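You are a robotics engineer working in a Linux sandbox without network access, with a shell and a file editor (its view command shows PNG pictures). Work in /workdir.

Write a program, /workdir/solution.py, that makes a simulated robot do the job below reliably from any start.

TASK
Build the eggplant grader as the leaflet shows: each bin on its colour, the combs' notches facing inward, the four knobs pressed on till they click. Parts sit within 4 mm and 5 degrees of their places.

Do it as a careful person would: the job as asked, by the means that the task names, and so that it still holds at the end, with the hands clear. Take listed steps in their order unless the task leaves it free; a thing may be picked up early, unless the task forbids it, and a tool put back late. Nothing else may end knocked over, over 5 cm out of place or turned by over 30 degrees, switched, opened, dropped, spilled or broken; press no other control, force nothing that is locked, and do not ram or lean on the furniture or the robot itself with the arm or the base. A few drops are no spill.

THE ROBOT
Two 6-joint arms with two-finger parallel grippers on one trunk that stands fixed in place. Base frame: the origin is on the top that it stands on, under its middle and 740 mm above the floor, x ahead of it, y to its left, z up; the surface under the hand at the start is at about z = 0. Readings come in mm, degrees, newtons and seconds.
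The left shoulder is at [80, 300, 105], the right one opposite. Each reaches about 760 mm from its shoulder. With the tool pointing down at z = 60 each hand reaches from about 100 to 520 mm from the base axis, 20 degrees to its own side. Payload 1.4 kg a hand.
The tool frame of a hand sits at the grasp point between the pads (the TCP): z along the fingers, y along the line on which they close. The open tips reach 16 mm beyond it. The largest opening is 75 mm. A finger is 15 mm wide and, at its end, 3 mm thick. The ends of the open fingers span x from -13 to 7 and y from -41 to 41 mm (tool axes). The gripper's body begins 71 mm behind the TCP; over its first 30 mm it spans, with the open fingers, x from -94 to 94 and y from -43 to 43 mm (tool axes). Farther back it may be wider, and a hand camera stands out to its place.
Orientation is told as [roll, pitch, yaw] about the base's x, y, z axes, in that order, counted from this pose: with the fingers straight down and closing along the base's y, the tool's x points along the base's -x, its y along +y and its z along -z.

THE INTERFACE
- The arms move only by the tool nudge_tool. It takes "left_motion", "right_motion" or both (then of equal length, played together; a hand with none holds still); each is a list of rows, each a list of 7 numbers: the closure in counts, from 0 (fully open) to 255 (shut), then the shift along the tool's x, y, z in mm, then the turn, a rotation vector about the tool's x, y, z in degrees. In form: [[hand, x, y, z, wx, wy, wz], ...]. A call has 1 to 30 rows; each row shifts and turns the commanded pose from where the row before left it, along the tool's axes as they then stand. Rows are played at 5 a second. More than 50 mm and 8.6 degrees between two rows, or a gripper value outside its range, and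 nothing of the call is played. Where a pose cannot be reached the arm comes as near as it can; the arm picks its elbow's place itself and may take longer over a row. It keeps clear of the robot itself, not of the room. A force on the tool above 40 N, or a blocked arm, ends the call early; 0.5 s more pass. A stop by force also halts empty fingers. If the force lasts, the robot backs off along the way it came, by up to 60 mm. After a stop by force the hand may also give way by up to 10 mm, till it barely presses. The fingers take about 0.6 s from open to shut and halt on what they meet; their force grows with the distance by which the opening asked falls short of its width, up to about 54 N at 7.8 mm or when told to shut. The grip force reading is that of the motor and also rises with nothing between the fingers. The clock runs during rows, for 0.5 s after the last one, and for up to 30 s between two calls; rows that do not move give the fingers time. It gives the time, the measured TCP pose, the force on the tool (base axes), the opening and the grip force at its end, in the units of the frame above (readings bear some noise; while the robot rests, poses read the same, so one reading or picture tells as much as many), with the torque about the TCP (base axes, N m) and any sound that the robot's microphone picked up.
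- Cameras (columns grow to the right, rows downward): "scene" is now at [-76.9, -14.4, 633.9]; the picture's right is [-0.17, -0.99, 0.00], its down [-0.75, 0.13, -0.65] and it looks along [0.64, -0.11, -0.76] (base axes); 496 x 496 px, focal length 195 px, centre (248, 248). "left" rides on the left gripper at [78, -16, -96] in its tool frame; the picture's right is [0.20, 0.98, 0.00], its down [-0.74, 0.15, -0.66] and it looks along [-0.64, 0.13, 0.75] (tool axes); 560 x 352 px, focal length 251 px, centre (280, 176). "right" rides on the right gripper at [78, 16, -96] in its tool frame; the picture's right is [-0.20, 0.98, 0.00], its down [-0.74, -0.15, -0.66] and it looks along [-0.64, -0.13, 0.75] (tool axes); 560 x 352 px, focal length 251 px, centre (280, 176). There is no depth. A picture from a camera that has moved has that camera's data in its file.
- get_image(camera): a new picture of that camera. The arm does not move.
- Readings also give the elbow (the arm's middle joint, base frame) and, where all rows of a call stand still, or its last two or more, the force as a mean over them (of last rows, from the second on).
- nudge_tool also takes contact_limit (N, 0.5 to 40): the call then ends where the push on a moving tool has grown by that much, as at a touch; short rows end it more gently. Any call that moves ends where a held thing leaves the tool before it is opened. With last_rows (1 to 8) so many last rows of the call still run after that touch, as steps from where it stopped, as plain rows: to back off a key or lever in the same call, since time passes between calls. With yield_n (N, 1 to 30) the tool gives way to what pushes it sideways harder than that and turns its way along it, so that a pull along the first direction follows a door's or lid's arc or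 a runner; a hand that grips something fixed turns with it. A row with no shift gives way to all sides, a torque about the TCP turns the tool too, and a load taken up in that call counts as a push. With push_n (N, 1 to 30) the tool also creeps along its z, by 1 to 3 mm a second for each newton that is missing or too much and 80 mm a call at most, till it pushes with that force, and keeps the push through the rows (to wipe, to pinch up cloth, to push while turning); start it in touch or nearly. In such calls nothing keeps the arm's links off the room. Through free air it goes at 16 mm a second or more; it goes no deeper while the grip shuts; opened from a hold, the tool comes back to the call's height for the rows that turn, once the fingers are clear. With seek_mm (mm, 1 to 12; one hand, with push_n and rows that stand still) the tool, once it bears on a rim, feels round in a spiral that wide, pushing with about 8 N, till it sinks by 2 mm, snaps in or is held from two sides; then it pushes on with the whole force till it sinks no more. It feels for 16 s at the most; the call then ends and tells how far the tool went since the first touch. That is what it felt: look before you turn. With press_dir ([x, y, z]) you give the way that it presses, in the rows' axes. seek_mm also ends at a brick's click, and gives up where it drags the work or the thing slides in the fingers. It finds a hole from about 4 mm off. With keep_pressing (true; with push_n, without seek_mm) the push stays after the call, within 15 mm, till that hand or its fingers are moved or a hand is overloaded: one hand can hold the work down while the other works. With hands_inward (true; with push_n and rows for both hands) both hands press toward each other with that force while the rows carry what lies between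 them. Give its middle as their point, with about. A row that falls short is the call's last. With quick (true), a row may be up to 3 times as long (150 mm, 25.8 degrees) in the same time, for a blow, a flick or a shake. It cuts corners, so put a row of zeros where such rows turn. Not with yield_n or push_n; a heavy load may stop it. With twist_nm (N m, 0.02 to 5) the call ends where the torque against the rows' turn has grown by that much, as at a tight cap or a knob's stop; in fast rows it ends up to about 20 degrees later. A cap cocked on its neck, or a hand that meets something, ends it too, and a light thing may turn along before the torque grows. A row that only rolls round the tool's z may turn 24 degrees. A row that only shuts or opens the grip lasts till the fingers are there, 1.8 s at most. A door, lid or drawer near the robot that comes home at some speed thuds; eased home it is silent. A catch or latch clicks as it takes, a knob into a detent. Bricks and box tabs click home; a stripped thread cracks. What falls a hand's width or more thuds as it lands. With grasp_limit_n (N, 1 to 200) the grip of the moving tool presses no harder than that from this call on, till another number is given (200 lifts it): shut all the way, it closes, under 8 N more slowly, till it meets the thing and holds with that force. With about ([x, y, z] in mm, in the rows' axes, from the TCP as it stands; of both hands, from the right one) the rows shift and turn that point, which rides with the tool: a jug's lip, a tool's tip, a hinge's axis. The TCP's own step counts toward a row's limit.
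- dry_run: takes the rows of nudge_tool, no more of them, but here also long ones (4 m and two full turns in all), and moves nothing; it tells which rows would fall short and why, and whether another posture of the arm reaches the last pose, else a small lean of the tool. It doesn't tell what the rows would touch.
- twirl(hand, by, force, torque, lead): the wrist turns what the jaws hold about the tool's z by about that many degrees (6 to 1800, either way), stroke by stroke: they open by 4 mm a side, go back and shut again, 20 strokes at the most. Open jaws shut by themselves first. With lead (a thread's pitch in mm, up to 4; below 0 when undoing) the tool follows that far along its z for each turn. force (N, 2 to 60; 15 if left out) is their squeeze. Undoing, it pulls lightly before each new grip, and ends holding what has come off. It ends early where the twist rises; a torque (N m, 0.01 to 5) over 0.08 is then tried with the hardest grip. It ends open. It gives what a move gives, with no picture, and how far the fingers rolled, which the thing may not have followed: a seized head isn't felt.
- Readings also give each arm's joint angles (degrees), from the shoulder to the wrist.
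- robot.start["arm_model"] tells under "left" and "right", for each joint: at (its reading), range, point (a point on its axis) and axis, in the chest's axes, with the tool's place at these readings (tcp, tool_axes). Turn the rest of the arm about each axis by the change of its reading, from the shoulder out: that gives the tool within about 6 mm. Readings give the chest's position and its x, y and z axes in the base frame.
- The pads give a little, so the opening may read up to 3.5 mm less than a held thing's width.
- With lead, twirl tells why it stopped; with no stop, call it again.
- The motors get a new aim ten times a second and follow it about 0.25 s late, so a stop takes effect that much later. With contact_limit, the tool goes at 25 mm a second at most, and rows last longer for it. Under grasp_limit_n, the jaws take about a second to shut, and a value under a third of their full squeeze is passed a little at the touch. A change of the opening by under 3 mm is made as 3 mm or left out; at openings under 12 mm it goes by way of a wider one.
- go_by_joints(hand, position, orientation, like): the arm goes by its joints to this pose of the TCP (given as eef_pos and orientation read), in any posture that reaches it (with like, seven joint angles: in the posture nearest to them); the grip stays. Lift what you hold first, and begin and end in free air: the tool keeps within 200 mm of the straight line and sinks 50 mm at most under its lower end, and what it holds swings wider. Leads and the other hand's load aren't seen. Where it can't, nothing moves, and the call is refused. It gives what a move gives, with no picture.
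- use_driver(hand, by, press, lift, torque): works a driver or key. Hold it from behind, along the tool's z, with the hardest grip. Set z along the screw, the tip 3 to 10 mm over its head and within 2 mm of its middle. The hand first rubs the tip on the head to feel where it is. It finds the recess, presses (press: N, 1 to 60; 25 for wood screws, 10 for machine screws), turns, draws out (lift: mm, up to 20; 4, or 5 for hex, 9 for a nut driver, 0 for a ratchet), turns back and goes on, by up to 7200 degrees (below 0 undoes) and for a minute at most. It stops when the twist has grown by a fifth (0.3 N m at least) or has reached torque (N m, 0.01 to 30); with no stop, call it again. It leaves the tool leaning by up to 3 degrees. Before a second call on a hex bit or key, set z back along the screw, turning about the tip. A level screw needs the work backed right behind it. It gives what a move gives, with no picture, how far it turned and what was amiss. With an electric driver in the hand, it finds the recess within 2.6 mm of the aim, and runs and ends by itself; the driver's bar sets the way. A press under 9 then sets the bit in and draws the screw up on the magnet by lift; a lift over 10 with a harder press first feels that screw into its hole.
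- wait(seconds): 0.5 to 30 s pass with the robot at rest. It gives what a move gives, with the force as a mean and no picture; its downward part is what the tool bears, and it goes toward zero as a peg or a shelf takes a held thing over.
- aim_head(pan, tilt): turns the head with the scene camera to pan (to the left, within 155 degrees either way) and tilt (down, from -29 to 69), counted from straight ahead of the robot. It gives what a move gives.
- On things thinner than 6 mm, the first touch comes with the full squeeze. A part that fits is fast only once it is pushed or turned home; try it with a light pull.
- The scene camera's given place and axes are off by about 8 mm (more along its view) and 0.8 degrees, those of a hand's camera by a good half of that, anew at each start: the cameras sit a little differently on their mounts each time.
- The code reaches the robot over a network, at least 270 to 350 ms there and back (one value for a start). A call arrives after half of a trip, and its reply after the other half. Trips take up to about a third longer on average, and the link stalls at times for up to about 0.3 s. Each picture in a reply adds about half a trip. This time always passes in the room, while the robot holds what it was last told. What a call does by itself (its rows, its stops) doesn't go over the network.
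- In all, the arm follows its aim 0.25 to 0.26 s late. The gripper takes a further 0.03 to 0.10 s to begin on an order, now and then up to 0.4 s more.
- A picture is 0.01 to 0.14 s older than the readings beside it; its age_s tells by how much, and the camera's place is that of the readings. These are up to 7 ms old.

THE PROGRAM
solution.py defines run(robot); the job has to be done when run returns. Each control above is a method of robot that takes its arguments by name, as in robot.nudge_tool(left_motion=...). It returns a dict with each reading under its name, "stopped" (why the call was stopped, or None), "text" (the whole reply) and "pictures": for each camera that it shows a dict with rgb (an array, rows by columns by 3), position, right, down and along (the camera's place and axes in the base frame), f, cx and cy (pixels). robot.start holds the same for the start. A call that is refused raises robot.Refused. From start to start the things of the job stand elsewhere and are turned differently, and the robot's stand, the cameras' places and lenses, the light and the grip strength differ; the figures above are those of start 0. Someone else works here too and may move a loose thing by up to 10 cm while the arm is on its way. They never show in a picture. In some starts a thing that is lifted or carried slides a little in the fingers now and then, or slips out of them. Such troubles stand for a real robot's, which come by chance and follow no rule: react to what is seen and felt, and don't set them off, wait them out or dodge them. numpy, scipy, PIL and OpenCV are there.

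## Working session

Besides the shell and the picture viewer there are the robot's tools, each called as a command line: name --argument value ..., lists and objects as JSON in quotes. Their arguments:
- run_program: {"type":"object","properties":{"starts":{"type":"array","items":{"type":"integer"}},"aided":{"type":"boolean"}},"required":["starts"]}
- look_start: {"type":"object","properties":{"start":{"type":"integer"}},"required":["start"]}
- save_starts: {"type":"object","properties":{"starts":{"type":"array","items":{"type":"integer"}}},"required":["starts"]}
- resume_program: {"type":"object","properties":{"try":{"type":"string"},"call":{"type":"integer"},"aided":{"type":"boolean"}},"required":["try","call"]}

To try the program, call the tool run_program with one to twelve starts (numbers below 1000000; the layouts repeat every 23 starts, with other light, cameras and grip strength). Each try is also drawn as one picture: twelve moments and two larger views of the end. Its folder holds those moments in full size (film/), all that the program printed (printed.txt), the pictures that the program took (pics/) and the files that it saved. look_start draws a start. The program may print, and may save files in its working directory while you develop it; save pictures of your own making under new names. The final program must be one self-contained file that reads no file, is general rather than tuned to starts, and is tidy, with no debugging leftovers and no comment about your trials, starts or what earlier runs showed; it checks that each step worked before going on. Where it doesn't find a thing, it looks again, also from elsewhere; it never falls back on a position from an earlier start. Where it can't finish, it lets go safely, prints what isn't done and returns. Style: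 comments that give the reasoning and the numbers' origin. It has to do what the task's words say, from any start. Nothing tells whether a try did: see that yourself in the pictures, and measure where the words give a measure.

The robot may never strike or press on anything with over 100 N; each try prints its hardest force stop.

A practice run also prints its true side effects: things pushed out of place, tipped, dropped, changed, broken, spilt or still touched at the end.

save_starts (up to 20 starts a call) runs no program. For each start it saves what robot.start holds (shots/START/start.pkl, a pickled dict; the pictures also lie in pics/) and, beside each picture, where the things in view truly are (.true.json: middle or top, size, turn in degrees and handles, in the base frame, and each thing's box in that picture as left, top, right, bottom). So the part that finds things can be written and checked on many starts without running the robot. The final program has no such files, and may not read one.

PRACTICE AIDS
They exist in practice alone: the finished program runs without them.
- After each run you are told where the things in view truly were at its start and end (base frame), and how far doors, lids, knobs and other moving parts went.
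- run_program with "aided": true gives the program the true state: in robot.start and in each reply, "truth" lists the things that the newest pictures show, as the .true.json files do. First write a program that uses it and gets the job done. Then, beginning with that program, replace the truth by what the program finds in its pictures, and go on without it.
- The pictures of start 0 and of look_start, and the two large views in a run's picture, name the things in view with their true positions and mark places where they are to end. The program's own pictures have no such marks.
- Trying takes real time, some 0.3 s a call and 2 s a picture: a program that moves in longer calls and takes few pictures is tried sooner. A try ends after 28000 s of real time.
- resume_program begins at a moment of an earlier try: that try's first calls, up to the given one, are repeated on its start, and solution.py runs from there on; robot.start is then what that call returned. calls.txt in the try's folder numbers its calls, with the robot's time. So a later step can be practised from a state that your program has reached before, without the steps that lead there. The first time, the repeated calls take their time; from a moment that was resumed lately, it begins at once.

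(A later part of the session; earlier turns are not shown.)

```bash
cd /workdir; cat dev/p30_vision.py; cat dev/debug.py dev/x_all.py
```

```text
# ---------------------------------------------------------------------------
# Pictures: colours, edges, and fitting shapes to them
# ---------------------------------------------------------------------------

# A colour is told by log(R/G) and log(B/G) against the grey of the room.  Light and shade change
# how far out it lies there, but hardly its direction.
# paint: (direction in degrees, its spread, least and greatest distance from grey)
HUES = {"wood": (-60, 11, 0.22, 0.75), "yellow": (-82, 8, 0.65, 9), "orange": (-51, 9, 0.68, 9),
        "red": (-8, 15, 0.45, 9), "blue": (130, 22, 0.3, 9), "green": (-146, 20, 0.3, 9),
        "brown": (-50, 25, 0.1, 0.6)}
GREY_REACH = 0.2             # greys lie within this distance of the room's grey
POINT_NOISE = 0.5            # pixels: scatter of a point on an edge
EDGE_NOISE = 0.2             # pixels: error that all points of an edge share
CREASE_NOISE = 0.6           # the same for an edge within one tone, which a chamfer or a glint shifts
MIRROR_NOISE = 0.4           # mm, on top of that for steel: near its outline it mirrors what lies behind it
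UNSEEN_MARK = 0.2            # a hidden mark scores more than one that is seen to be missing


def ramp(x, low, high):
    return np.clip((x - low) / (high - low), 0.0, 1.0)


class Picture:
    """A picture with its camera."""

    def __init__(self, data):
        self.rgb = np.asarray(data["rgb"], np.float32)
        self.height, self.width = self.rgb.shape[:2]
        self.f = data["f"]
        self.centre = np.array([data["cx"], data["cy"]]) - 0.5      # pixel middles are at halves
        axes = np.array([data["right"], data["down"], data["along"]]).T
        self.camera = pose(data["position"], Rotation.from_matrix(axes).as_matrix())
        pixels = self.rgb[::3, ::3].reshape(-1, 3)
        level = pixels.max(1)
        greys = pixels[(np.ptp(pixels, axis=1) < 0.22 * level) & (level > 70) & (level < 235)]
        grey = np.median(greys if len(greys) > 200 else pixels, axis=0)
        self.balance = grey[1] / grey
        self.grey = grey[1]

    def project(self, points):
        """Pixels of points given in the camera's axes."""
        return self.centre + self.f * points[..., :2] / np.maximum(points[..., 2:], 1e-3)

    def rays(self, pixels):
        pixels = np.asarray(pixels, float)
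        return np.concatenate([(pixels - self.centre) / self.f, np.ones_like(pixels[..., :1])], -1)

    def silhouette(self, corners):
        """Polygon that a convex solid covers; corners behind the camera are drawn in front of it."""
        pixels = self.project(np.maximum(corners, [-np.inf, -np.inf, 8]))
        return cv2.convexHull(np.round(pixels).astype(np.int32))

    def inside(self, pixels, border=2):
        return ((pixels >= border) & (pixels <= [self.width - 1 - border, self.height - 1 - border])).all(-1)

    def colours(self, pixels):
        flat_pixels = pixels.reshape(len(pixels), -1, 2).astype(np.float32)
        values = cv2.remap(self.rgb, flat_pixels[..., 0], flat_pixels[..., 1], cv2.INTER_CUBIC,
                           borderMode=cv2.BORDER_REPLICATE)
        return np.maximum(values, 0).reshape(pixels.shape[:-1] + (3,))

    def like(self, paint, colours=None):
        """How well colours (default: all pixels) fit a paint, from 0 to 1."""
        c = (self.rgb if colours is None else colours) * self.balance + 4.0
        a, b = np.log(c[..., 0] / c[..., 1]), np.log(c[..., 2] / c[..., 1])
        strength = np.hypot(a, b)
        if paint in HUES:
            hue, spread, least, most = HUES[paint]
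            off = wrap(np.degrees(np.arctan2(b, a)) - hue) / spread
            return (np.exp(-0.5 * off ** 4) * ramp(strength, 0.7 * least, 1.1 * least)
                    * ramp(strength, 1.3 * most, 0.95 * most))
        fit = ramp(strength, 1.7 * GREY_REACH, 0.8 * GREY_REACH)
        light = c[..., 1] / self.grey
        if paint in ("black", "robot"):
            return fit * ramp(light, 0.95, 0.65)
        return fit * ramp(light, 0.25, 0.45)

    def standing_out(self, paint):
        """A map that is higher by about 1 on that paint than on the table beside it."""
        if paint in HUES:
            return self.like(paint)
        # Things are lighter or darker than the table by a factor of e ** 0.4 or more.
        light = np.log(self.rgb.mean(2) + 8) / 0.4
        colourful = np.max([self.like(hue) for hue in HUES if hue != "brown"], 0)
        return (-light if paint == "black" else light) - 1.5 * colourful


class Outline:
    """The points on the edges of bodies that a camera should see."""

    SPACING = 5.0                # pixels between points along an edge

    def __init__(self, picture, bodies, wanted, balls):
        """bodies: [(shape, pose in the camera)], the last one upright; wanted: numbers; balls: what else hides."""
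        self.picture = picture
        self._sample(bodies, wanted)
        self._keep(~behind_balls(self.points, balls))
        self._drop_hidden(bodies)
        _, edge, counts = np.unique(self.body * 1000 + self.edge, return_inverse=True, return_counts=True)
        self.fellows = counts[edge]
        # Shading shifts all points of an edge alike, so a long edge is worth less than their sum.
        self.faint = TONE[self.sides[0]] == TONE[self.sides[1]]
        mirror = (self.sides == PAINT["steel"]).any(0) * MIRROR_NOISE * picture.f / self.points[:, 2]
        self.variance = POINT_NOISE ** 2 + self.fellows * (np.where(self.faint, CREASE_NOISE, EDGE_NOISE) ** 2 + mirror ** 2)

    def _keep(self, rows):
        for name in ("body", "edge", "local", "points", "pixels", "across"):
            setattr(self, name, getattr(self, name)[rows])

    def _sample(self, bodies, wanted):
        pic, columns = self.picture, []
        for number in wanted:
            shape, T = bodies[number]
            edges = shape.outline(inv(T)[:3, 3], bodies[-1][1][:3, 2] @ T[:3, :3])
            ends = apply(T, edges)
            # Steps that look equally long from where each edge is nearest
            nearest = np.maximum(ends[..., 2].min(1), 0.5 * ends[..., 2].mean(1)).clip(40)
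            length = np.linalg.norm(ends[:, 1] - ends[:, 0], axis=1) * pic.f / nearest
            on_screen = np.linalg.norm(np.diff(pic.project(ends), axis=1)[:, 0], axis=1)
            counts = np.maximum(np.minimum(length, on_screen) / self.SPACING, 1).astype(int)
            edge = np.repeat(np.arange(len(edges)), counts)
            share = (np.arange(len(edge)) - np.repeat(np.cumsum(counts) - counts, counts) + 0.5) / counts[edge]
            step = edges[edge, 1] - edges[edge, 0]
            local = edges[edge, 0] + share[:, None] * step
            columns.append((np.full(len(edge), number), edge, local, apply(T, local),
                            apply(T, local + 0.1 * unit(step))))
        self.body, self.edge, self.local, self.points, ahead = map(np.concatenate, zip(*columns))
        self.pixels = pic.project(self.points)
        along = unit(pic.project(ahead) - self.pixels)
        self.across = np.c_[-along[:, 1], along[:, 0]]
        self._keep((self.points[:, 2] > 20) & pic.inside(self.pixels, 4))

    def _drop_hidden(self, bodies):
        """Keep points in plain view where the paint, the face or the depth changes across the edge."""
        n = len(self.pixels)
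        offsets = np.array([0.0, -1.2, 1.2, -4.0, 4.0])
        rays = self.picture.rays(self.pixels + offsets[:, None, None] * self.across)
        depth, paint, normal, owner = (v.reshape((5, n) + v.shape[1:]) for v in cast(bodies, rays.reshape(-1, 3)))
        z = self.points[:, 2]
        in_view = depth[0] > z - 1.5 - 0.004 * z
        # Something else in front and close by may lie a little off where it is believed to be.
        in_view &= ~((owner[1:] != self.body) & (depth[1:] < z - 15)).any(0)
        with np.errstate(invalid="ignore"):
            changes = ((paint[1] != paint[2]) | ((normal[1] * normal[2]).sum(1) < 0.85)
                       | (np.abs(depth[1] - depth[2]) > 25))
        rows = in_view & changes & ((owner[1] == self.body) | (owner[2] == self.body))
        self.sides, self.behind = paint[1:3, rows], (owner[1:3] != self.body)[:, rows]
        self._keep(rows)

    def offsets(self, poses):
        """How far across its edge each point has moved with the bodies at these poses (pixels)."""
        T = np.asarray(poses)[self.body]
        points = np.einsum("nij,nj->ni", T[:, :3, :3], self.local) + T[:, :3, 3]
        return ((self.picture.project(points) - self.pixels) * self.across).sum(1)

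    def information(self, rows, frame):
        """What those points tell about a common shift (mm) and turn (degrees) in frame's axes."""
        p, across = self.points[rows], self.across[rows]
        slope = np.c_[across, -(across * p[:, :2]).sum(1) / p[:, 2]] * self.picture.f / p[:, 2:]
        slope = slope @ frame[:3, :3]
        J = np.c_[slope, np.radians(np.cross(apply(inv(frame), p), slope))]
        return J.T @ (J / self.variance[rows, None])


class Matches(Outline):
    """Those points, each with the picture's edges that it may be."""

    CHOICES = 3

    def search(self, reach):
        """Find the steps in colour across each point, and rate them by the colours on both sides."""
        pic, n = self.picture, len(self.pixels)
        self.found = np.zeros((n, self.CHOICES))
        self.quality = np.zeros((n, self.CHOICES))
        if n == 0:
            return
        s = np.arange(-reach - 4, reach + 4.01, 0.5)
        along = np.c_[self.across[:, 1], -self.across[:, 0]]
        grid = (self.pixels[:, None, None] + s[None, :, None, None] * self.across[:, None, None]
                + np.array([-1.6, -0.8, 0, 0.8, 1.6])[None, None, :, None] * along[:, None, None])
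        profile = pic.colours(grid).mean(2)
        slope = np.linalg.norm(gaussian_filter1d(profile, 1.5, axis=1, order=1), axis=2) * 2
        smooth = gaussian_filter1d(profile, 1.2, axis=1)
        side = [np.roll(smooth, 4, 1), np.roll(smooth, -4, 1)]        # 2 px before and beyond
        fits = np.ones((2, 2) + slope.shape)                          # [paint's side, colour's side]
        for k in range(2):
            for number in np.unique(self.sides[k]):
                rows = self.sides[k] == number
                for j in range(2):
                    fits[k, j, rows] = pic.like(PAINTS[number], side[j][rows])
        # What is believed to be table may be any other thing in the room.
        floor = np.where(self.sides == PAINT["table"], 0.3, 0.05)[..., None]
        # Close beside a thing, what lies behind it is often too deep in its shade to show any colour.
        shade = np.array([ramp(colours.max(2) / pic.grey, 0.42, 0.22) for colours in side])
        floor = np.maximum(floor, 0.7 * shade * self.behind[..., None])
        rating = np.maximum(fits[0, 0], floor[0]) * np.maximum(fits[1, 1], floor[1])
        vivid = np.isin(self.sides, [PAINT[p] for p in HUES if p != "brown"])
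        differ = self.sides[0] != self.sides[1]
        for k in range(2):
            rows = differ & vivid[k]
            rating[rows] *= 1 - 0.9 * fits[k, 1 - k, rows]
        dark = np.isin(self.sides, [PAINT["black"], PAINT["robot"]])
        rising = np.sign(side[1].sum(2) - side[0].sum(2))
        rating[rising * (dark[0].astype(int) - dark[1])[:, None] < 0] *= 0.1
        contrast = slope / (smooth.mean(2) + 40)
        rating *= ramp(contrast, 0.012, 0.1)
        left, right = np.roll(slope, 1, 1), np.roll(slope, -1, 1)
        peak = (slope > left) & (slope >= right) & (np.abs(s) <= reach) & pic.inside(grid[:, :, 2])
        place = s + 0.25 * (right - left) / np.maximum(2 * slope - left - right, 1e-6)
        rating = np.where(peak, rating, 0)
        best = np.argsort(-rating, axis=1)[:, :self.CHOICES]
        self.quality = np.take_along_axis(rating, best, 1)
        self.found = np.take_along_axis(np.where(peak, place, 0), best, 1)

    def assign(self, offsets, blur):
        """The likeliest offset of each point, and how sure it is that it has found its edge."""
        odds = self.quality * np.exp(-0.5 * ((self.found - offsets[:, None]) / blur[:, None]) ** 2)
        total = odds.sum(1)
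        return (odds * self.found).sum(1) / np.maximum(total, 1e-12), total / (total + 0.08)


class Fit:
    """Parameters w, of unit spread about 0 beforehand, that lay bodies on the edges in a picture.

    place(w) gives the poses of all shapes in the camera; worth tells how much each of them counts.
    Each point first takes any edge within blur pixels, or its own uncertainty; then ever nearer ones.
    """

    FINAL_BLUR = 0.8

    def __init__(self, picture, shapes, worth, balls, place, w, blur):
        size = len(w)
        for count in range(4):
            matches = Matches(picture, list(zip(shapes, place(w))), np.nonzero(worth)[0], balls)
            variance = matches.variance / worth[matches.body]
            J = jacobian(lambda v: matches.offsets(place(v)), w)
            leeway = 1 + 2.5 * np.linalg.norm(J, axis=1)
            blur = min(blur, leeway.max(initial=1))
            fine = blur < 1.5
            matches.search(int(2 * blur) + 2)
            for _ in range(4):
                now = matches.offsets(place(w))
                aim, sure = matches.assign(now, np.minimum(blur, leeway))
                weight = sure / np.maximum(variance, (0.6 * np.minimum(blur, leeway)) ** 2)
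                H = J.T @ (J * weight[:, None]) + np.eye(size)
                w = w + np.linalg.solve(H, J.T @ (weight * (aim - now)) - w)
                blur = max(0.75 * blur, self.FINAL_BLUR)
            if fine and count:
                break
        self.w, self.cov, self.matches = w, np.linalg.inv(H), matches
        self.sure = matches.assign(matches.offsets(place(w)), np.ones(len(J)))[1]

    def support(self, bodies):
        """How many points of these bodies were in view, and what share of their edges was found.

        Short edges count nearly as much as long ones: only they show a slide along the long ones.
        """
        rows = np.isin(self.matches.body, bodies)
        weight = (self.matches.fellows ** -0.6 * np.where(self.matches.faint, 0.4, 1))[rows]
        return int(rows.sum()), float(weight @ self.sure[rows] / max(weight.sum(), 1e-9))


def jacobian(function, x, step=1e-3):
    y = function(x)
    return np.array([(function(x + step * e) - y) / step for e in np.eye(len(x))]).T.reshape(len(y), len(x))


def search(picture, camera, marks, hidden, area, grain, period):
    """The likeliest level poses (score, x, y, yaw) of a thing with these marks, best first.

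    The picture is laid on level planes at the marks' heights.  Where all heights of a mark show its
    paint, there is the thing's footprint, from whichever side it is seen.  hidden(paint, height)
    masks pixels that tell nothing; area is ((x from, to), (y from, to)); period is that of its yaw.
    """
    points = np.array([mark[2:] for mark in marks], float)[..., :2]
    radius = np.linalg.norm(points, axis=2).max()
    pad = int(radius / grain) + 2
    xs, ys = (np.arange(a - pad * grain, b + (pad + 1) * grain, grain) for a, b in area)
    plane = np.stack(np.meshgrid(xs, ys, 0.0, indexing="ij"), -1)[:, :, 0]
    standing_out = lru_cache(picture.standing_out)

    @lru_cache
    def footprint(paint, heights):
        values = np.where(hidden(paint, min(heights)), np.nan, standing_out(paint)).astype(np.float32)
        layers = []
        for z in heights:
            seen = apply(inv(camera), plane + z * UP)
            pixels = np.where(seen[..., 2:] > 30, picture.project(seen), -9).astype(np.float32)
            layers.append(cv2.remap(values, pixels[..., 0], pixels[..., 1], cv2.INTER_LINEAR, borderValue=np.nan))
        return np.fmin.reduce(layers)

    maps = [[footprint(paint, tuple(round(p[2] + z) for z in heights)) for p in pair] for paint, heights, *pair in marks]
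    size = len(xs) - 2 * pad, len(ys) - 2 * pad
    best, best_yaw = np.full(size, -1.0, np.float32), np.zeros(size)
    for yaw in np.linspace(0, period, int(np.radians(period) * radius / (1.4 * grain)) + 1, endpoint=False):
        steps = np.round(points @ rot("z", yaw)[:2, :2].T / grain).astype(int) + pad
        score = np.zeros(size, np.float32)
        for layers, pair in zip(maps, steps):
            on, beside = (layer[i:i + size[0], j:j + size[1]] for layer, (i, j) in zip(layers, pair))
            contrast = np.clip(on - beside, -0.3, 1)
            score += np.where(np.isnan(contrast), UNSEEN_MARK, contrast)
        best_yaw[score > best] = yaw
        best = np.maximum(best, score)
    best /= len(marks)
    peaks = []
    for _ in range(5):
        i, j = np.unravel_index(best.argmax(), size)
        peaks.append((float(best[i, j]), xs[i + pad], ys[j + pad], best_yaw[i, j]))
        cv2.circle(best, (int(j), int(i)), int(14 / grain), -1.0, -1)
    return peaks


def best_guess(picture, marks, place, size, random):
    """Parameters w, of unit spread, for which the pose place(w) lays marks on their paint.

    Coarser than a Fit but not misled by the wrong edges: it draws ever closer around the best draws.
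    """
    points = np.array([[point + np.mean(heights) * UP for point in pair] for _, heights, *pair in marks])
    paints = np.array([mark[0] for mark in marks])
    maps = {paint: cv2.GaussianBlur(picture.standing_out(paint).astype(np.float32), (0, 0), 2) for paint in set(paints)}

    def pixels(w):
        return picture.project(apply(place(w), points)).ravel()

    mean, width = np.zeros(size), 1.3 * np.eye(size)
    for _ in range(5):
        steps = random.normal(size=(1500, size)) @ width.T
        at = (pixels(mean) + steps @ jacobian(pixels, mean).T).reshape(len(steps), -1, 2, 2).astype(np.float32)
        score = -0.05 * ((mean + steps) ** 2).sum(1)
        for paint, values in maps.items():
            on, beside = (cv2.remap(values, *np.moveaxis(at[:, paints == paint, k], -1, 0), cv2.INTER_LINEAR,
                                    borderValue=np.nan) for k in (0, 1))
            score += np.nan_to_num(np.clip(on - beside, -0.3, 1), nan=UNSEEN_MARK).sum(1)
        best = steps[np.argsort(-score)[:40]]
        mean, width = mean + best.mean(0), np.linalg.cholesky(np.cov(best.T) + 1e-3 * np.eye(size))
    return mean


# ===== development only =====
import pickle, time, os, traceback
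np.set_printoptions(precision=1, suppress=True, linewidth=200)
exec(open('/workdir/dev/draw.py').read())
DBG = dict(n=0, calls=0, t0=time.time(), pics=0)
def log(*a):
    print('[%d p%d %.0fs]' % (DBG['calls'], DBG['n'], time.time() - DBG['t0']), *a, file=DBG.setdefault('f', open('log.txt', 'a')), flush=True)
def state(w):
    own = w.things + w.arms
    return dict(x=w.belief.x.copy(), P=w.belief.P.copy(),
                things=[(own.index(t.parent) if t.parent else None, t.anchor, t.confirmed, t.missed) for t in w.things], viewpoints=[list(t.viewpoints) for t in w.things], at_work=[own.index(t) for t in w.at_work],
                arms=[dict({k: np.copy(getattr(a, k)) for k in ('read', 'moments', 'lead', 'lag', 'command', 'given_mount')}, lift=a.lift, lifting=a.lifting, held_width=a.held_width, width=a.width, closure=a.closure,
                           command_known=a.command_known, held=own.index(a.held) if a.held else None) for a in w.arms], head=w.head.picture.camera)
def set_state(w, s):
    own = w.things + w.arms
    w.belief.x, w.belief.P = s['x'].copy(), s['P'].copy()
    for t, (p, a, c, m) in zip(w.things, s['things']):
        t.parent, t.anchor, t.confirmed, t.missed = (None if p is None else own[p]), a, c, m
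    for t, v in zip(w.things, s.get('viewpoints', [[]] * 99)): t.viewpoints = list(v)
    w.at_work = [own[i] for i in s.get('at_work', [])]
    for a, d in zip(w.arms, s['arms']):
        for k, v in d.items(): setattr(a, k, v)
        a.held = None if d['held'] is None else own[d['held']]
    w.head.picture.camera = s['head']
def begin(robot, resume=None):
    '''resume: (run folder name, calls)'''
    spy = Spy(robot)
    if resume:
        d = '/workdir/runs/' + resume[0]
        spy.start = pickle.load(open(d + '/start.pkl' if os.path.exists(d + '/start.pkl') else '/workdir/shots/%s/start.pkl' % d.split('start')[1], 'rb'))
    pickle.dump({k: v for k, v in spy.start.items()}, open('start.pkl', 'wb'))
    job = Job(spy)
    if resume:
        f = d + ('/after_%03d.pkl' % resume[1] if len(resume) == 2 else '/snap/%03d_after.pkl' % resume[2])
        set_state(job.world, pickle.load(open(f, 'rb'))); DBG['calls'] = resume[1]
    pickle.dump(state(job.world), open('first.pkl', 'wb')); DBG['world'] = job.world
    return job
def checkpoint(w):
    pickle.dump(state(w), open('after_%03d.pkl' % DBG['calls'], 'wb'))
class Spy:
    def __init__(s, r): s.r = r; s.start = r.start; s.Refused = r.Refused
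    def __getattr__(s, name):
        def call(**k):
            DBG['calls'] += 1
            r = getattr(s.r, name)(**k); DBG['last'] = r
            if r.get('stopped') or 'out of reach' in r['text'] or 'heard' in r['text']: log('CALL', name, r.get('stopped'), ' | '.join(l for l in r['text'].split('\n') if not l.startswith(('left_', 'right_', 'chest', 'head', 't:', 'left j', 'right j')))[:400])
            return r
        return call
def wrap_method(cls, name, after=None, before=None):
    f = getattr(cls, name)
    def g(self, *a, **k):
        if before: before(self, *a, **k)
        r = f(self, *a, **k)
        if after: after(self, r, *a, **k)
        return r
    setattr(cls, name, g)
def _snap(w, r, eye):
    DBG['n'] += 1
    os.makedirs('snap', exist_ok=True)
    d = DBG['last']['pictures'][eye.name]
    pickle.dump(dict(state=state(w), eye=eye.name, pic=d, calls=DBG['calls'], truth=DBG['last'].get('truth')), open('snap/%03d.pkl' % DBG['n'], 'wb'))
def _after(w, eye):
    pickle.dump(state(w), open('snap/%03d_after.pkl' % DBG['n'], 'wb'))
def short(t): return t.name.replace(' ', '')[:7]
TRUE_NAME = {'bin': 'size bin', 'comb': ('tall comb', 'short comb'), 'rod': 'grading rod', 'bar': 'keeper bar', 'knob': 'push knob'}
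def versus(w, part, truth):
    '''true middle in the base's axes, estimate minus truth'''
    if isinstance(truth, dict): truth = truth.get('things')
    for t in truth or []:
        if t['name'] == 'grader base': DBG['base'] = t
    if not truth or 'base' not in DBG or not part.found(): return ''
    B = flat(*DBG['base']['centre'][:2], DBG['base']['yaw']); mine = inv(w.things[1].pose()) @ part.pose()
    mid = apply(mine, (part.shape.low + part.shape.high) / 2)
    c = [(np.linalg.norm(apply(inv(B), t['centre']) - mid), i) for i, t in enumerate(truth) if t['name'] in TRUE_NAME[part.name.split()[-1]]]
    if not c or min(c)[0] > 40: return ''
    t = truth[min(c)[1]]; true = apply(inv(B), t['centre'])
    zs = apply(mine, part.shape.hull())[:, 2]
    return 'TRUE %s z%s tilt %s | est-true %s z %.1f %.1f' % (true, t['foot_top_z'], t['tilt'], mid - true, zs.min(), zs.max())
def _study(w, r, eye):
    for a in w.arms:
        if a.held: DBG['part'] = a.held
    v = versus(w, DBG['part'], DBG['last'].get('truth')) if 'part' in DBG else ''
    if v: log('        ', v)
    _after(w, eye); log('  look', eye.name, ' '.join(short(t) for t in w.things if t.seen), 'MISSED ' + ' '.join(short(t) for t in w.things if t.missed) if any(t.missed for t in w.things) else '')
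def _find(w, r, eye, t, *a, **k):
    _after(w, eye)
    if r: log('  found', t.name, eye.name, '%.2f' % r, t.pose()[:3, 3], '%.0f' % yaw_of(t.pose()))
if not globals().get('OFFLINE'):
    wrap_method(World, 'snap', _snap)
    wrap_method(World, 'study', _study)
    wrap_method(World, 'find', _find)
    wrap_method(World, 'sight_fingers', lambda w, r, arm: (_after(w, arm), log('  fingers', arm.name, r, w.belief.x[arm.mount])))
    wrap_method(World, 'align', lambda w, r, eye, t: (_after(w, eye), log('  align', eye.name, '%.2f' % r, w.belief.x[eye.offset], t.pose()[:3, 3])))
    wrap_method(World, 'verify', lambda w, r, eye, t: r and (_after(w, eye), log('  confirmed', t.name, t.pose()[:3, 3], '%.0f' % yaw_of(t.pose()))))
    wrap_method(Planner, 'route', lambda p, r, arm, goal, *a, **k: log('  route', arm.name, None if r is None else len(r), fk(arm.name, goal)[:3, 3]))
    wrap_method(Mishap, '__init__', lambda e, r, *a: log('MISHAP', *a))
def tool_info(T):
    return 'lean %.0f' % np.degrees(np.arccos(-T[2, 2]))
def _go(a, r, T, **k):
    d = difference(a.pose(), T)
    log('    go', a.name, r, 'err', d, 'F', a.force, 'w %.1f' % a.width)
def _ends_in(s, r, T):
    log('   ENDS IN', r, s.miss(T).ravel())
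if not globals().get('OFFLINE'):
    wrap_method(Fitter, 'install', before=lambda f, part, seat: log('INSTALL', part.name, part.pose()[:3, 3], '->', seat.pose()[:3, 3]))
    wrap_method(Planner, 'move', lambda p, r, part, seat, *a: log(' move', None if not r else '%s cost %.1f %s %s grasp %s %s' % (r.arm.name, r.cost, 'direct' if r.seat is seat else 'via %s' % r.seat.T[:2, 3], tool_info(part.pose() @ r.grasp), apply(r.grasp, PINCH * UP), tool_info(r.seat.pose() @ r.alike @ r.grasp))))
    wrap_method(Arm, 'go', _go)
    wrap_method(Seat, 'ends_in', _ends_in)
    wrap_method(Fitter, '_hover', lambda f, r, part, arm, seat, end, miss, eye: log('   hover', end, 'aim', miss[end], 'is', seat.miss(part.pose()).ravel()))
    wrap_method(Fitter, '_take_hold', before=lambda f, arm, part, move: log('  held width %.1f' % arm.width, untwist(inv(arm.pose()) @ part.pose() @ move.grasp)))
    wrap_method(World, 'verdict', lambda w, r, eye, part, seat: r and log(' verdict' if r > 0 else ' AGAINST', eye.name, part.name, versus(w, part, DBG['last'].get('truth'))))
    wrap_method(Fitter, 'inspect', lambda f, r, seats, *a: log(' SITS', [bool(s.part) for s in seats]))
    wrap_method(Fitter, 'install', lambda f, r, part, seat: pickle.dump(state(f.world), open('after_%03d.pkl' % DBG['calls'], 'wb')))
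# ----- event recorder: everything that changes the belief, so that runs can be replayed offline
EVENTS = []
def _ref(w, v):
    own = w.things + w.arms + [w.head, w]
    for i, o in enumerate(own):
        if v is o: return ('@', i)
    if isinstance(v, Move): return ('@move', _ref(w, v.arm), v.grasp, v.alike)
    if isinstance(v, list) and v and isinstance(v[0], Thing): return ('@list', [_ref(w, t) for t in v])
    if isinstance(v, dict): return {k: x for k, x in v.items() if k not in ('pictures', 'truth', 'text')}
    if isinstance(v, Fitter): return ('@fitter',)
    if isinstance(v, Seat): return None
    return v
def _deref(job, v):
    w = job.world
    if isinstance(v, tuple) and v and isinstance(v[0], str):
        if v[0] == '@': return (w.things + w.arms + [w.head, w])[v[1]]
        if v[0] == '@move': return Move(0, _deref(job, v[1]), v[2], v[3], None)
        if v[0] == '@list': return [_deref(job, t) for t in v[1]]
        if v[0] == '@fitter': return job.fitter
    return v
def record(cls, name):
    f = getattr(cls, name)
    def g(self, *a, **k):
        w = DBG.get('world')
        if w and not DBG.get('depth'):
            EVENTS.append(dict(name=name, args=[_ref(w, v) for v in (self,) + a], kw={n: _ref(w, v) for n, v in k.items()}, calls=DBG['calls'], n=DBG['n'],
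                               held=[_ref(w, x.held) for x in w.arms], at_work=[_ref(w, t) for t in w.at_work],
                               found=[t.anchor is not None for t in w.things], confirmed=[t.confirmed for t in w.things]))
        DBG['depth'] = DBG.get('depth', 0) + 1
        try: return f(self, *a, **k)
        finally: DBG['depth'] -= 1
    setattr(cls, name, g)
if not globals().get('OFFLINE'):
    for c, names in ((World, 'note snap study find verify verdict align sight_fingers'), (Fitter, '_take_hold'), (Thing, 'put attach loosen rests_at forget')):
        for name in names.split(): record(c, name)
def save_events():
    pickle.dump(EVENTS, open('events.pkl', 'wb'))
RESUME = None
def run(robot):
    job = begin(robot, RESUME)
    log('T0', time.time())
    try:
        if not RESUME:
            job.prepare()
            checkpoint(job.world)
        else:
            fill = job.fill
            def fill_rest(seats):
                for seat in seats:
                    for part in seat.parts:
                        if not seat.part and part not in DBG.setdefault('taken', []) and part.parent is seat.parent and seat.holds(part.pose()):
                            seat.part = part; DBG['taken'].append(part)
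                fill(seats)
            job.fill = fill_rest
        job.build()
        for arm in job.world.arms: job.scout.rest(arm)
        print('DONE', end=' ')
    except Exception:
        print(traceback.format_exc()[-300:]); log(traceback.format_exc())
    save_events()
    print('calls', DBG['calls'], 'pics', DBG['n'], 'clicks', job.world.clicks, '%.0fs' % (time.time() - DBG['t0']))
```

```bash
cd /workdir; ls runs/026_start11 runs/026_start11/film; cat lg.sh; ./lg.sh 26 11 "slipped out" 60 "    go|route" 170
```

```text
runs/026_start11:
after_060.pkl
after_084.pkl
after_110.pkl
after_142.pkl
after_168.pkl
after_207.pkl
after_245.pkl
after_287.pkl
calls.txt
events.pkl
film
film.png
first.pkl
log.txt
pics
printed.txt
snap
solution.py
start.pkl

runs/026_start11/film:
00_0s.png
01_36s.png
02_52s.png
03_91s.png
04_135s.png
05_195s.png
06_244s.png
07_348s.png
08_488s.png
09_637s.png
10_707s.png
11_802s.png
#!/bin/bash
# lg.sh run from-pattern [max lines] : compact log
f=$(ls -d /workdir/runs/$(printf %03d ${1%%_*})_start${2})/log.txt; shift; shift
sed -n "/${1:-.}/,\$p" $f | grep -Ev "${3:-look|route}" | sed -E 's/ +/ /g; s/\[ /[/g; s/ \]/]/g; s/ [0-9]+s\]/]/; s/True //' | cut -c1-${4:-150} | head -${2:-100}
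[301 p103] MISHAP the rod slipped out
[307 p104] found rod left 0.87 [552.8 194.8 4.8] 155
[307 p104] look left leaflet base yellowb orangeb redbin bluebin combhol greenco whiteco rodrest rod rod rod rod knob knob 
[307 p104] move None
[309 p105] found rod left 0.75 [572.2 220.4 4.8] 154
[309 p105] TRUE [-346.1 -209.3 27.] z[14.0, 40.0] tilt 87 | est-true [-21.2 19.4 -22.1] z 0.1 9.7
[309 p105] look left leaflet rodrest rod rod rod keeperb 
[309 p105] found rod left 0.77 [573.1 219.6 4.8] 156
[309 p105] confirmed rod [573.1 219.6 4.8] 156
[309 p105] MISHAP no way to take the rod to its place
[309 p105] move None
[311 p106] TRUE [-346.1 -209.3 27.] z[14.0, 40.0] tilt 87 | est-true [-15.6 8.9 -22.1] z 0.1 9.7
[311 p106] look left leaflet base combhol greenco rodrest rod rod rod 
[311 p106] confirmed rod [562.4 228.1 4.8] 155
[311 p106] MISHAP no way to take the rod to its place
[311 p106] move None
[313 p107] TRUE [-346.1 -209.3 27.] z[14.0, 40.0] tilt 87 | est-true [-19.4 11.2 -22.1] z 0.1 9.7
[313 p107] look left leaflet rodrest rod rod rod 
[313 p107] confirmed rod [566.7 227.3 4.7] 155
[313 p107] MISHAP no way to take the rod to its place
[313 p107] move None
[315 p108] look left leaflet base yellowb combhol greenco rodrest rod rod rod rod 
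[315 p108] found rod left 0.90 [575.1 204.5 4.8] 157
[315 p108] confirmed rod [575.1 204.5 4.8] 157
[315 p108] MISHAP no way to take the rod to its place
[315 p108] move None
[317 p109] TRUE [-346.1 -209.3 27.] z[14.0, 40.0] tilt 87 | est-true [-8.4 21.2 -22.1] z 0.1 9.7
[317 p109] look left leaflet base greenco rodrest rod rod rod 
[317 p109] confirmed rod [561.1 213.5 4.8] 155
[317 p109] MISHAP no way to take the rod to its place
[317 p109] move None
[319 p110] found rod left 0.88 [573.9 222.9 4.8] 157
[319 p110] TRUE [-346.1 -209.3 27.] z[14.0, 40.0] tilt 87 | est-true [-24. 18.2 -22.1] z 0.1 9.7
[319 p110] look left leaflet rodrest rod rod rod 
[319 p110] confirmed rod [574. 222.8 4.8] 157
[319 p110] MISHAP no way to take the rod to its place
[319 p110] move None
[321 p111] TRUE [-346.1 -209.3 27.] z[14.0, 40.0] tilt 87 | est-true [-23.5 17.1 -22.1] z 0.1 9.7
[321 p111] look left leaflet base yellowb orangeb redbin combhol greenco rodrest rod rod rod rod knob knob 
[321 p111] confirmed rod [572.8 223.5 4.8] 158
[321 p111] MISHAP no way to take the rod to its place
[321 p111] move None
[323 p112] TRUE [-346.1 -209.3 27.] z[14.0, 40.0] tilt 87 | est-true [-23.5 17. -22.1] z 0.1 9.7
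[323 p112] look left leaflet base greenco rodrest rod rod rod 
[323 p112] found rod left 0.90 [571.1 206.3 4.8] 157
[323 p112] confirmed rod [571.1 206.3 4.8] 157
[323 p112] MISHAP no way to take the rod to its place
[323 p112] move None
[325 p113] look left leaflet base yellowb greenco rodrest rod rod rod 
[325 p113] confirmed rod [578.4 224.8 4.8] 157
[325 p113] MISHAP no way to take the rod to its place
[325 p113] MISHAP the rod is not in its place
[325 p113] Traceback (most recent call last):
 File "solution.py", line 2847, in run
 job.build()
 ~~~~~~~~~^^
 File "solution.py", line 2637, in build
 self.fill(seats)
 ~~~~~~~~~^^^^^^^
 File "solution.py", line 2653, in fill
```

```bash
cd /workdir; ./lg.sh 26 15 "slipped out" 40 "    go|route" 170; ./lg.sh 26 20 "slipped out" 50 "    go|route" 170; cat dev/see.py; cat dev/load.py
```

```text
[393 p130] MISHAP the rod slipped out
[398 p131] TRUE [-0.6 20.1 98.] z[77.0, 118.0] tilt 85 | est-true [1. 0.9 -0.5] z 80.6 114.4
[398 p131] look left leaflet rodrest rod 
[398 p131] move left cost 1.7 direct lean 39 grasp [0. -15. 0.] lean 31
[400 p132] found rod left 0.90 [634.1 259.5 4.8] 153
[400 p132] TRUE [-0.6 20.1 98.] z[77.0, 118.0] tilt 85 | est-true [1. 0.9 -0.5] z 80.6 114.4
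[400 p132] look left rodrest rod keeperb 
[400 p132] move None
[403 p133] TRUE [-0.6 20.1 98.] z[77.0, 118.0] tilt 85 | est-true [1. 0.9 -0.5] z 80.6 114.4
[403 p133] look left leaflet rodrest rod 
[403 p133] found rod left 0.80 [633.9 233.3 4.8] 151
[403 p133] confirmed rod [633.9 233.3 4.8] 151
[403 p133] MISHAP no way to take the rod to its place
[403 p133] move None
[405 p134] TRUE [-0.6 20.1 98.] z[77.0, 118.0] tilt 85 | est-true [1.1 0.9 -0.5] z 80.6 114.4
[405 p134] look left leaflet rodrest rod 
[405 p134] confirmed rod [634.6 233.2 4.8] 151
[405 p134] MISHAP no way to take the rod to its place
[405 p134] move None
[407 p135] TRUE [-0.6 20.1 98.] z[77.0, 118.0] tilt 85 | est-true [1.1 0.9 -0.5] z 80.6 114.4
[407 p135] look left leaflet base greenco rodrest rod 
[407 p135] found rod left 0.68 [634.2 232.2 4.7] 152
[407 p135] confirmed rod [634.2 232.2 4.7] 152
[407 p135] MISHAP no way to take the rod to its place
[407 p135] move None
[410 p136] TRUE [-0.6 20.1 98.] z[77.0, 118.0] tilt 85 | est-true [1.1 0.9 -0.5] z 80.6 114.4
[410 p136] look left leaflet base combhol greenco rodrest rod keeperb 
[410 p136] found rod left 0.82 [618.8 239.1 4.8] 153
[410 p136] confirmed rod [618.8 239.1 4.8] 153
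[410 p136] MISHAP no way to take the rod to its place
[410 p136] move None
[412 p137] TRUE [-0.6 20.1 98.] z[77.0, 118.0] tilt 85 | est-true [1.1 0.9 -0.5] z 80.6 114.4
[412 p137] look left rodrest rod 
[412 p137] confirmed rod [621.8 228.8 4.8] 150
[412 p137] MISHAP no way to take the rod to its place
[412 p137] move None
[414 p138] TRUE [-0.6 20.1 98.] z[77.0, 118.0] tilt 85 | est-true [1.1 0.9 -0.5] z 80.6 114.4
[414 p138] look left leaflet rodrest rod 
[414 p138] found rod left 0.69 [632.7 220.2 4.8] 149
[414 p138] confirmed rod [629.2 216.5 4.8] 149
[340 p113] MISHAP the rod slipped out
[346 p114] TRUE [-0. -20. 97.] z[77.0, 118.0] tilt 85 | est-true [-0.7 0.5 0.6] z 80.4 114.7
[346 p114] look left leaflet base combhol greenco rodrest rod rod 
[346 p114] move left cost 0.8 direct lean 36 grasp [0. 0. 0.] lean 27
[349 p115] TRUE [-0. -20. 97.] z[77.0, 118.0] tilt 85 | est-true [-0.7 0.5 0.6] z 80.4 114.7
[349 p115] look left rodrest rod rod 
[351 p116] TRUE [-0. -20. 97.] z[77.0, 118.0] tilt 85 | est-true [-0.7 0.5 0.6] z 80.4 114.7
[351 p116] look left rodrest rod rod 
[359 p116] MISHAP the fingers missed the rod
[359 p116] move left cost 2.0 direct lean 61 grasp [0. 0. 0.] lean 31
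[362 p117] TRUE [-0. -20. 97.] z[77.0, 118.0] tilt 85 | est-true [-0.7 0.5 0.6] z 80.4 114.7
[362 p117] look left leaflet base whiteco rodrest rod rod keeperb knob knob 
[364 p118] TRUE [-0. -20. 97.] z[77.0, 118.0] tilt 85 | est-true [-0.7 0.5 0.6] z 80.4 114.7
[364 p118] look left leaflet base rodrest rod rod knob knob 
[370 p118] MISHAP the fingers missed the rod
[370 p118] move left cost 2.2 direct lean 31 grasp [0. -15. 0.] lean 30
[373 p119] TRUE [-0. -20. 97.] z[77.0, 118.0] tilt 85 | est-true [-0.7 0.5 0.6] z 80.4 114.7
[373 p119] look left rodrest rod rod 
[375 p120] TRUE [-0. -20. 97.] z[77.0, 118.0] tilt 85 | est-true [-0.7 0.5 0.6] z 80.4 114.7
[375 p120] look left rodrest rod rod 
[375 p120] move left cost 2.2 direct lean 31 grasp [0. -15. 0.] lean 30
[377 p121] TRUE [-0. -20. 97.] z[77.0, 118.0] tilt 85 | est-true [-0.7 0.5 0.6] z 80.4 114.7
[377 p121] look left rodrest rod rod 
[379 p122] found rod left 0.85 [630.8 275.8 4.8] 156
[379 p122] TRUE [-0. -20. 97.] z[77.0, 118.0] tilt 85 | est-true [-0.7 0.5 0.6] z 80.4 114.7
[379 p122] look left rodrest rod rod 
[379 p122] move None
[382 p123] found rod left 0.80 [631.6 264.2 4.8] 158
[382 p123] TRUE [-0. -20. 97.] z[77.0, 118.0] tilt 85 | est-true [-0.7 0.5 0.6] z 80.4 114.7
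[382 p123] look left rodrest rod rod 
[382 p123] found rod left 0.84 [627.2 263.3 4.8] 156
[382 p123] confirmed rod [627.2 263.3 4.8] 156
[382 p123] MISHAP no way to take the rod to its place
[382 p123] move None
[384 p124] TRUE [-0. -20. 97.] z[77.0, 118.0] tilt 85 | est-true [-0.7 0.5 0.6] z 80.4 114.7
[384 p124] look left leaflet rodrest rod 
[384 p124] found rod left 0.72 [641.7 278.1 4.8] 158
[384 p124] confirmed rod [641.7 278.1 4.8] 158
[384 p124] MISHAP no way to take the rod to its place
[384 p124] move None
[386 p125] found rod left 0.84 [632.1 264.1 4.8] 158
[386 p125] TRUE [-0. -20. 97.] z[77.0, 118.0] tilt 85 | est-true [-0.7 0.5 0.6] z 80.4 114.7
[386 p125] look left leaflet rodrest rod 
[386 p125] confirmed rod [632.1 263.9 4.8] 158
[386 p125] MISHAP no way to take the rod to its place
[386 p125] move None
[388 p126] TRUE [-0. -20. 97.] z[77.0, 118.0] tilt 85 | est-true [-0.7 0.5 0.6] z 80.4 114.7
[388 p126] look left leaflet rodrest rod rod 
[388 p126] found rod left 0.80 [634.9 242.9 4.8] 158
[388 p126] confirmed rod [634.9 242.9 4.8] 158
# see.py run scale n[b][r][@x0,y0,x1,y1] ...   b: belief before the picture, r: raw
exec(open('/workdir/dev/load.py').read())
out=[];sc=float(sys.argv[2])
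for a in sys.argv[3:]:
    a,_,crop=a.partition('@');j,eye=snap(sys.argv[1],int(a.strip('br')),'b' not in a)
    im=cv2.resize(eye.picture.rgb[...,::-1].astype(np.uint8),None,fx=sc,fy=sc,interpolation=cv2.INTER_CUBIC) if 'r' in a else overlay(j.world,eye,sc)
    if crop: c=(np.array(crop.split(','),float)*sc).astype(int);im=im[c[1]:c[3],c[0]:c[2]].copy()
    cv2.putText(im,a+eye.name,(3,14),0,.5,(0,255,255));out.append(im)
cv2.imwrite('/workdir/v/a.png',hcat(out,max(1,2000//out[0].shape[1])))
import glob,pickle,json,sys,time
for f in sorted(glob.glob('/workdir/dev/p[0-9]*.py')): exec(compile(open(f).read(),f,'exec'))
OFFLINE=True;exec(open('/workdir/dev/debug.py').read())
np.set_printoptions(precision=2,suppress=True,linewidth=190)
class Fake:
    class Refused(Exception): pass
    def __init__(s,n): s.start=pickle.load(open(f'/workdir/shots/{n}/start.pkl','rb'))
def truth(n):
    out={}
    for c in ('scene','left','right'):
        for t in json.load(open(f'/workdir/shots/{n}/pics/000_{c}.true.json'))['things']: out[t['name'],tuple(t['centre'])]=t
    return list(out.values())
def run_dir(r): return glob.glob('/workdir/runs/%03d_start%s'%(int(str(r).split('_')[0]),str(r).split('_')[1] if '_' in str(r) else '*'))[0] if not str(r).startswith('/') else r
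_J={}
def snap(r,n,after=True):
    """job, eye as they were at picture n of run r"""
    d=run_dir(r);s=pickle.load(open(d+'/snap/%03d.pkl'%n,'rb'))
    if 'j' not in _J: _J['j']=Job(Fake(0))
    j=_J['j'];w=j.world
    f=d+'/snap/%03d_after.pkl'%n
    st=pickle.load(open(f,'rb')) if after and os.path.exists(f) else s['state']
    eye=w.head if s['eye']=='scene' else w.arms[HANDS.index(s['eye'])];eye.picture=Picture(s['pic']);set_state(w,st)
    return j,eye
```

```bash
cd /workdir; export OMP_NUM_THREADS=1; python3 dev/see.py 26_11 1.7 104r 105r 108r 111r; cp v/a.png v/a1.png; python3 dev/see.py 26_15 1.7 131r 132r 133r 136r; cp v/a.png v/a2.png;  python3 dev/see.py 26_20 1.7 114 116 119 123r; cp v/a.png v/a3.png
```

```text
(no output)
```

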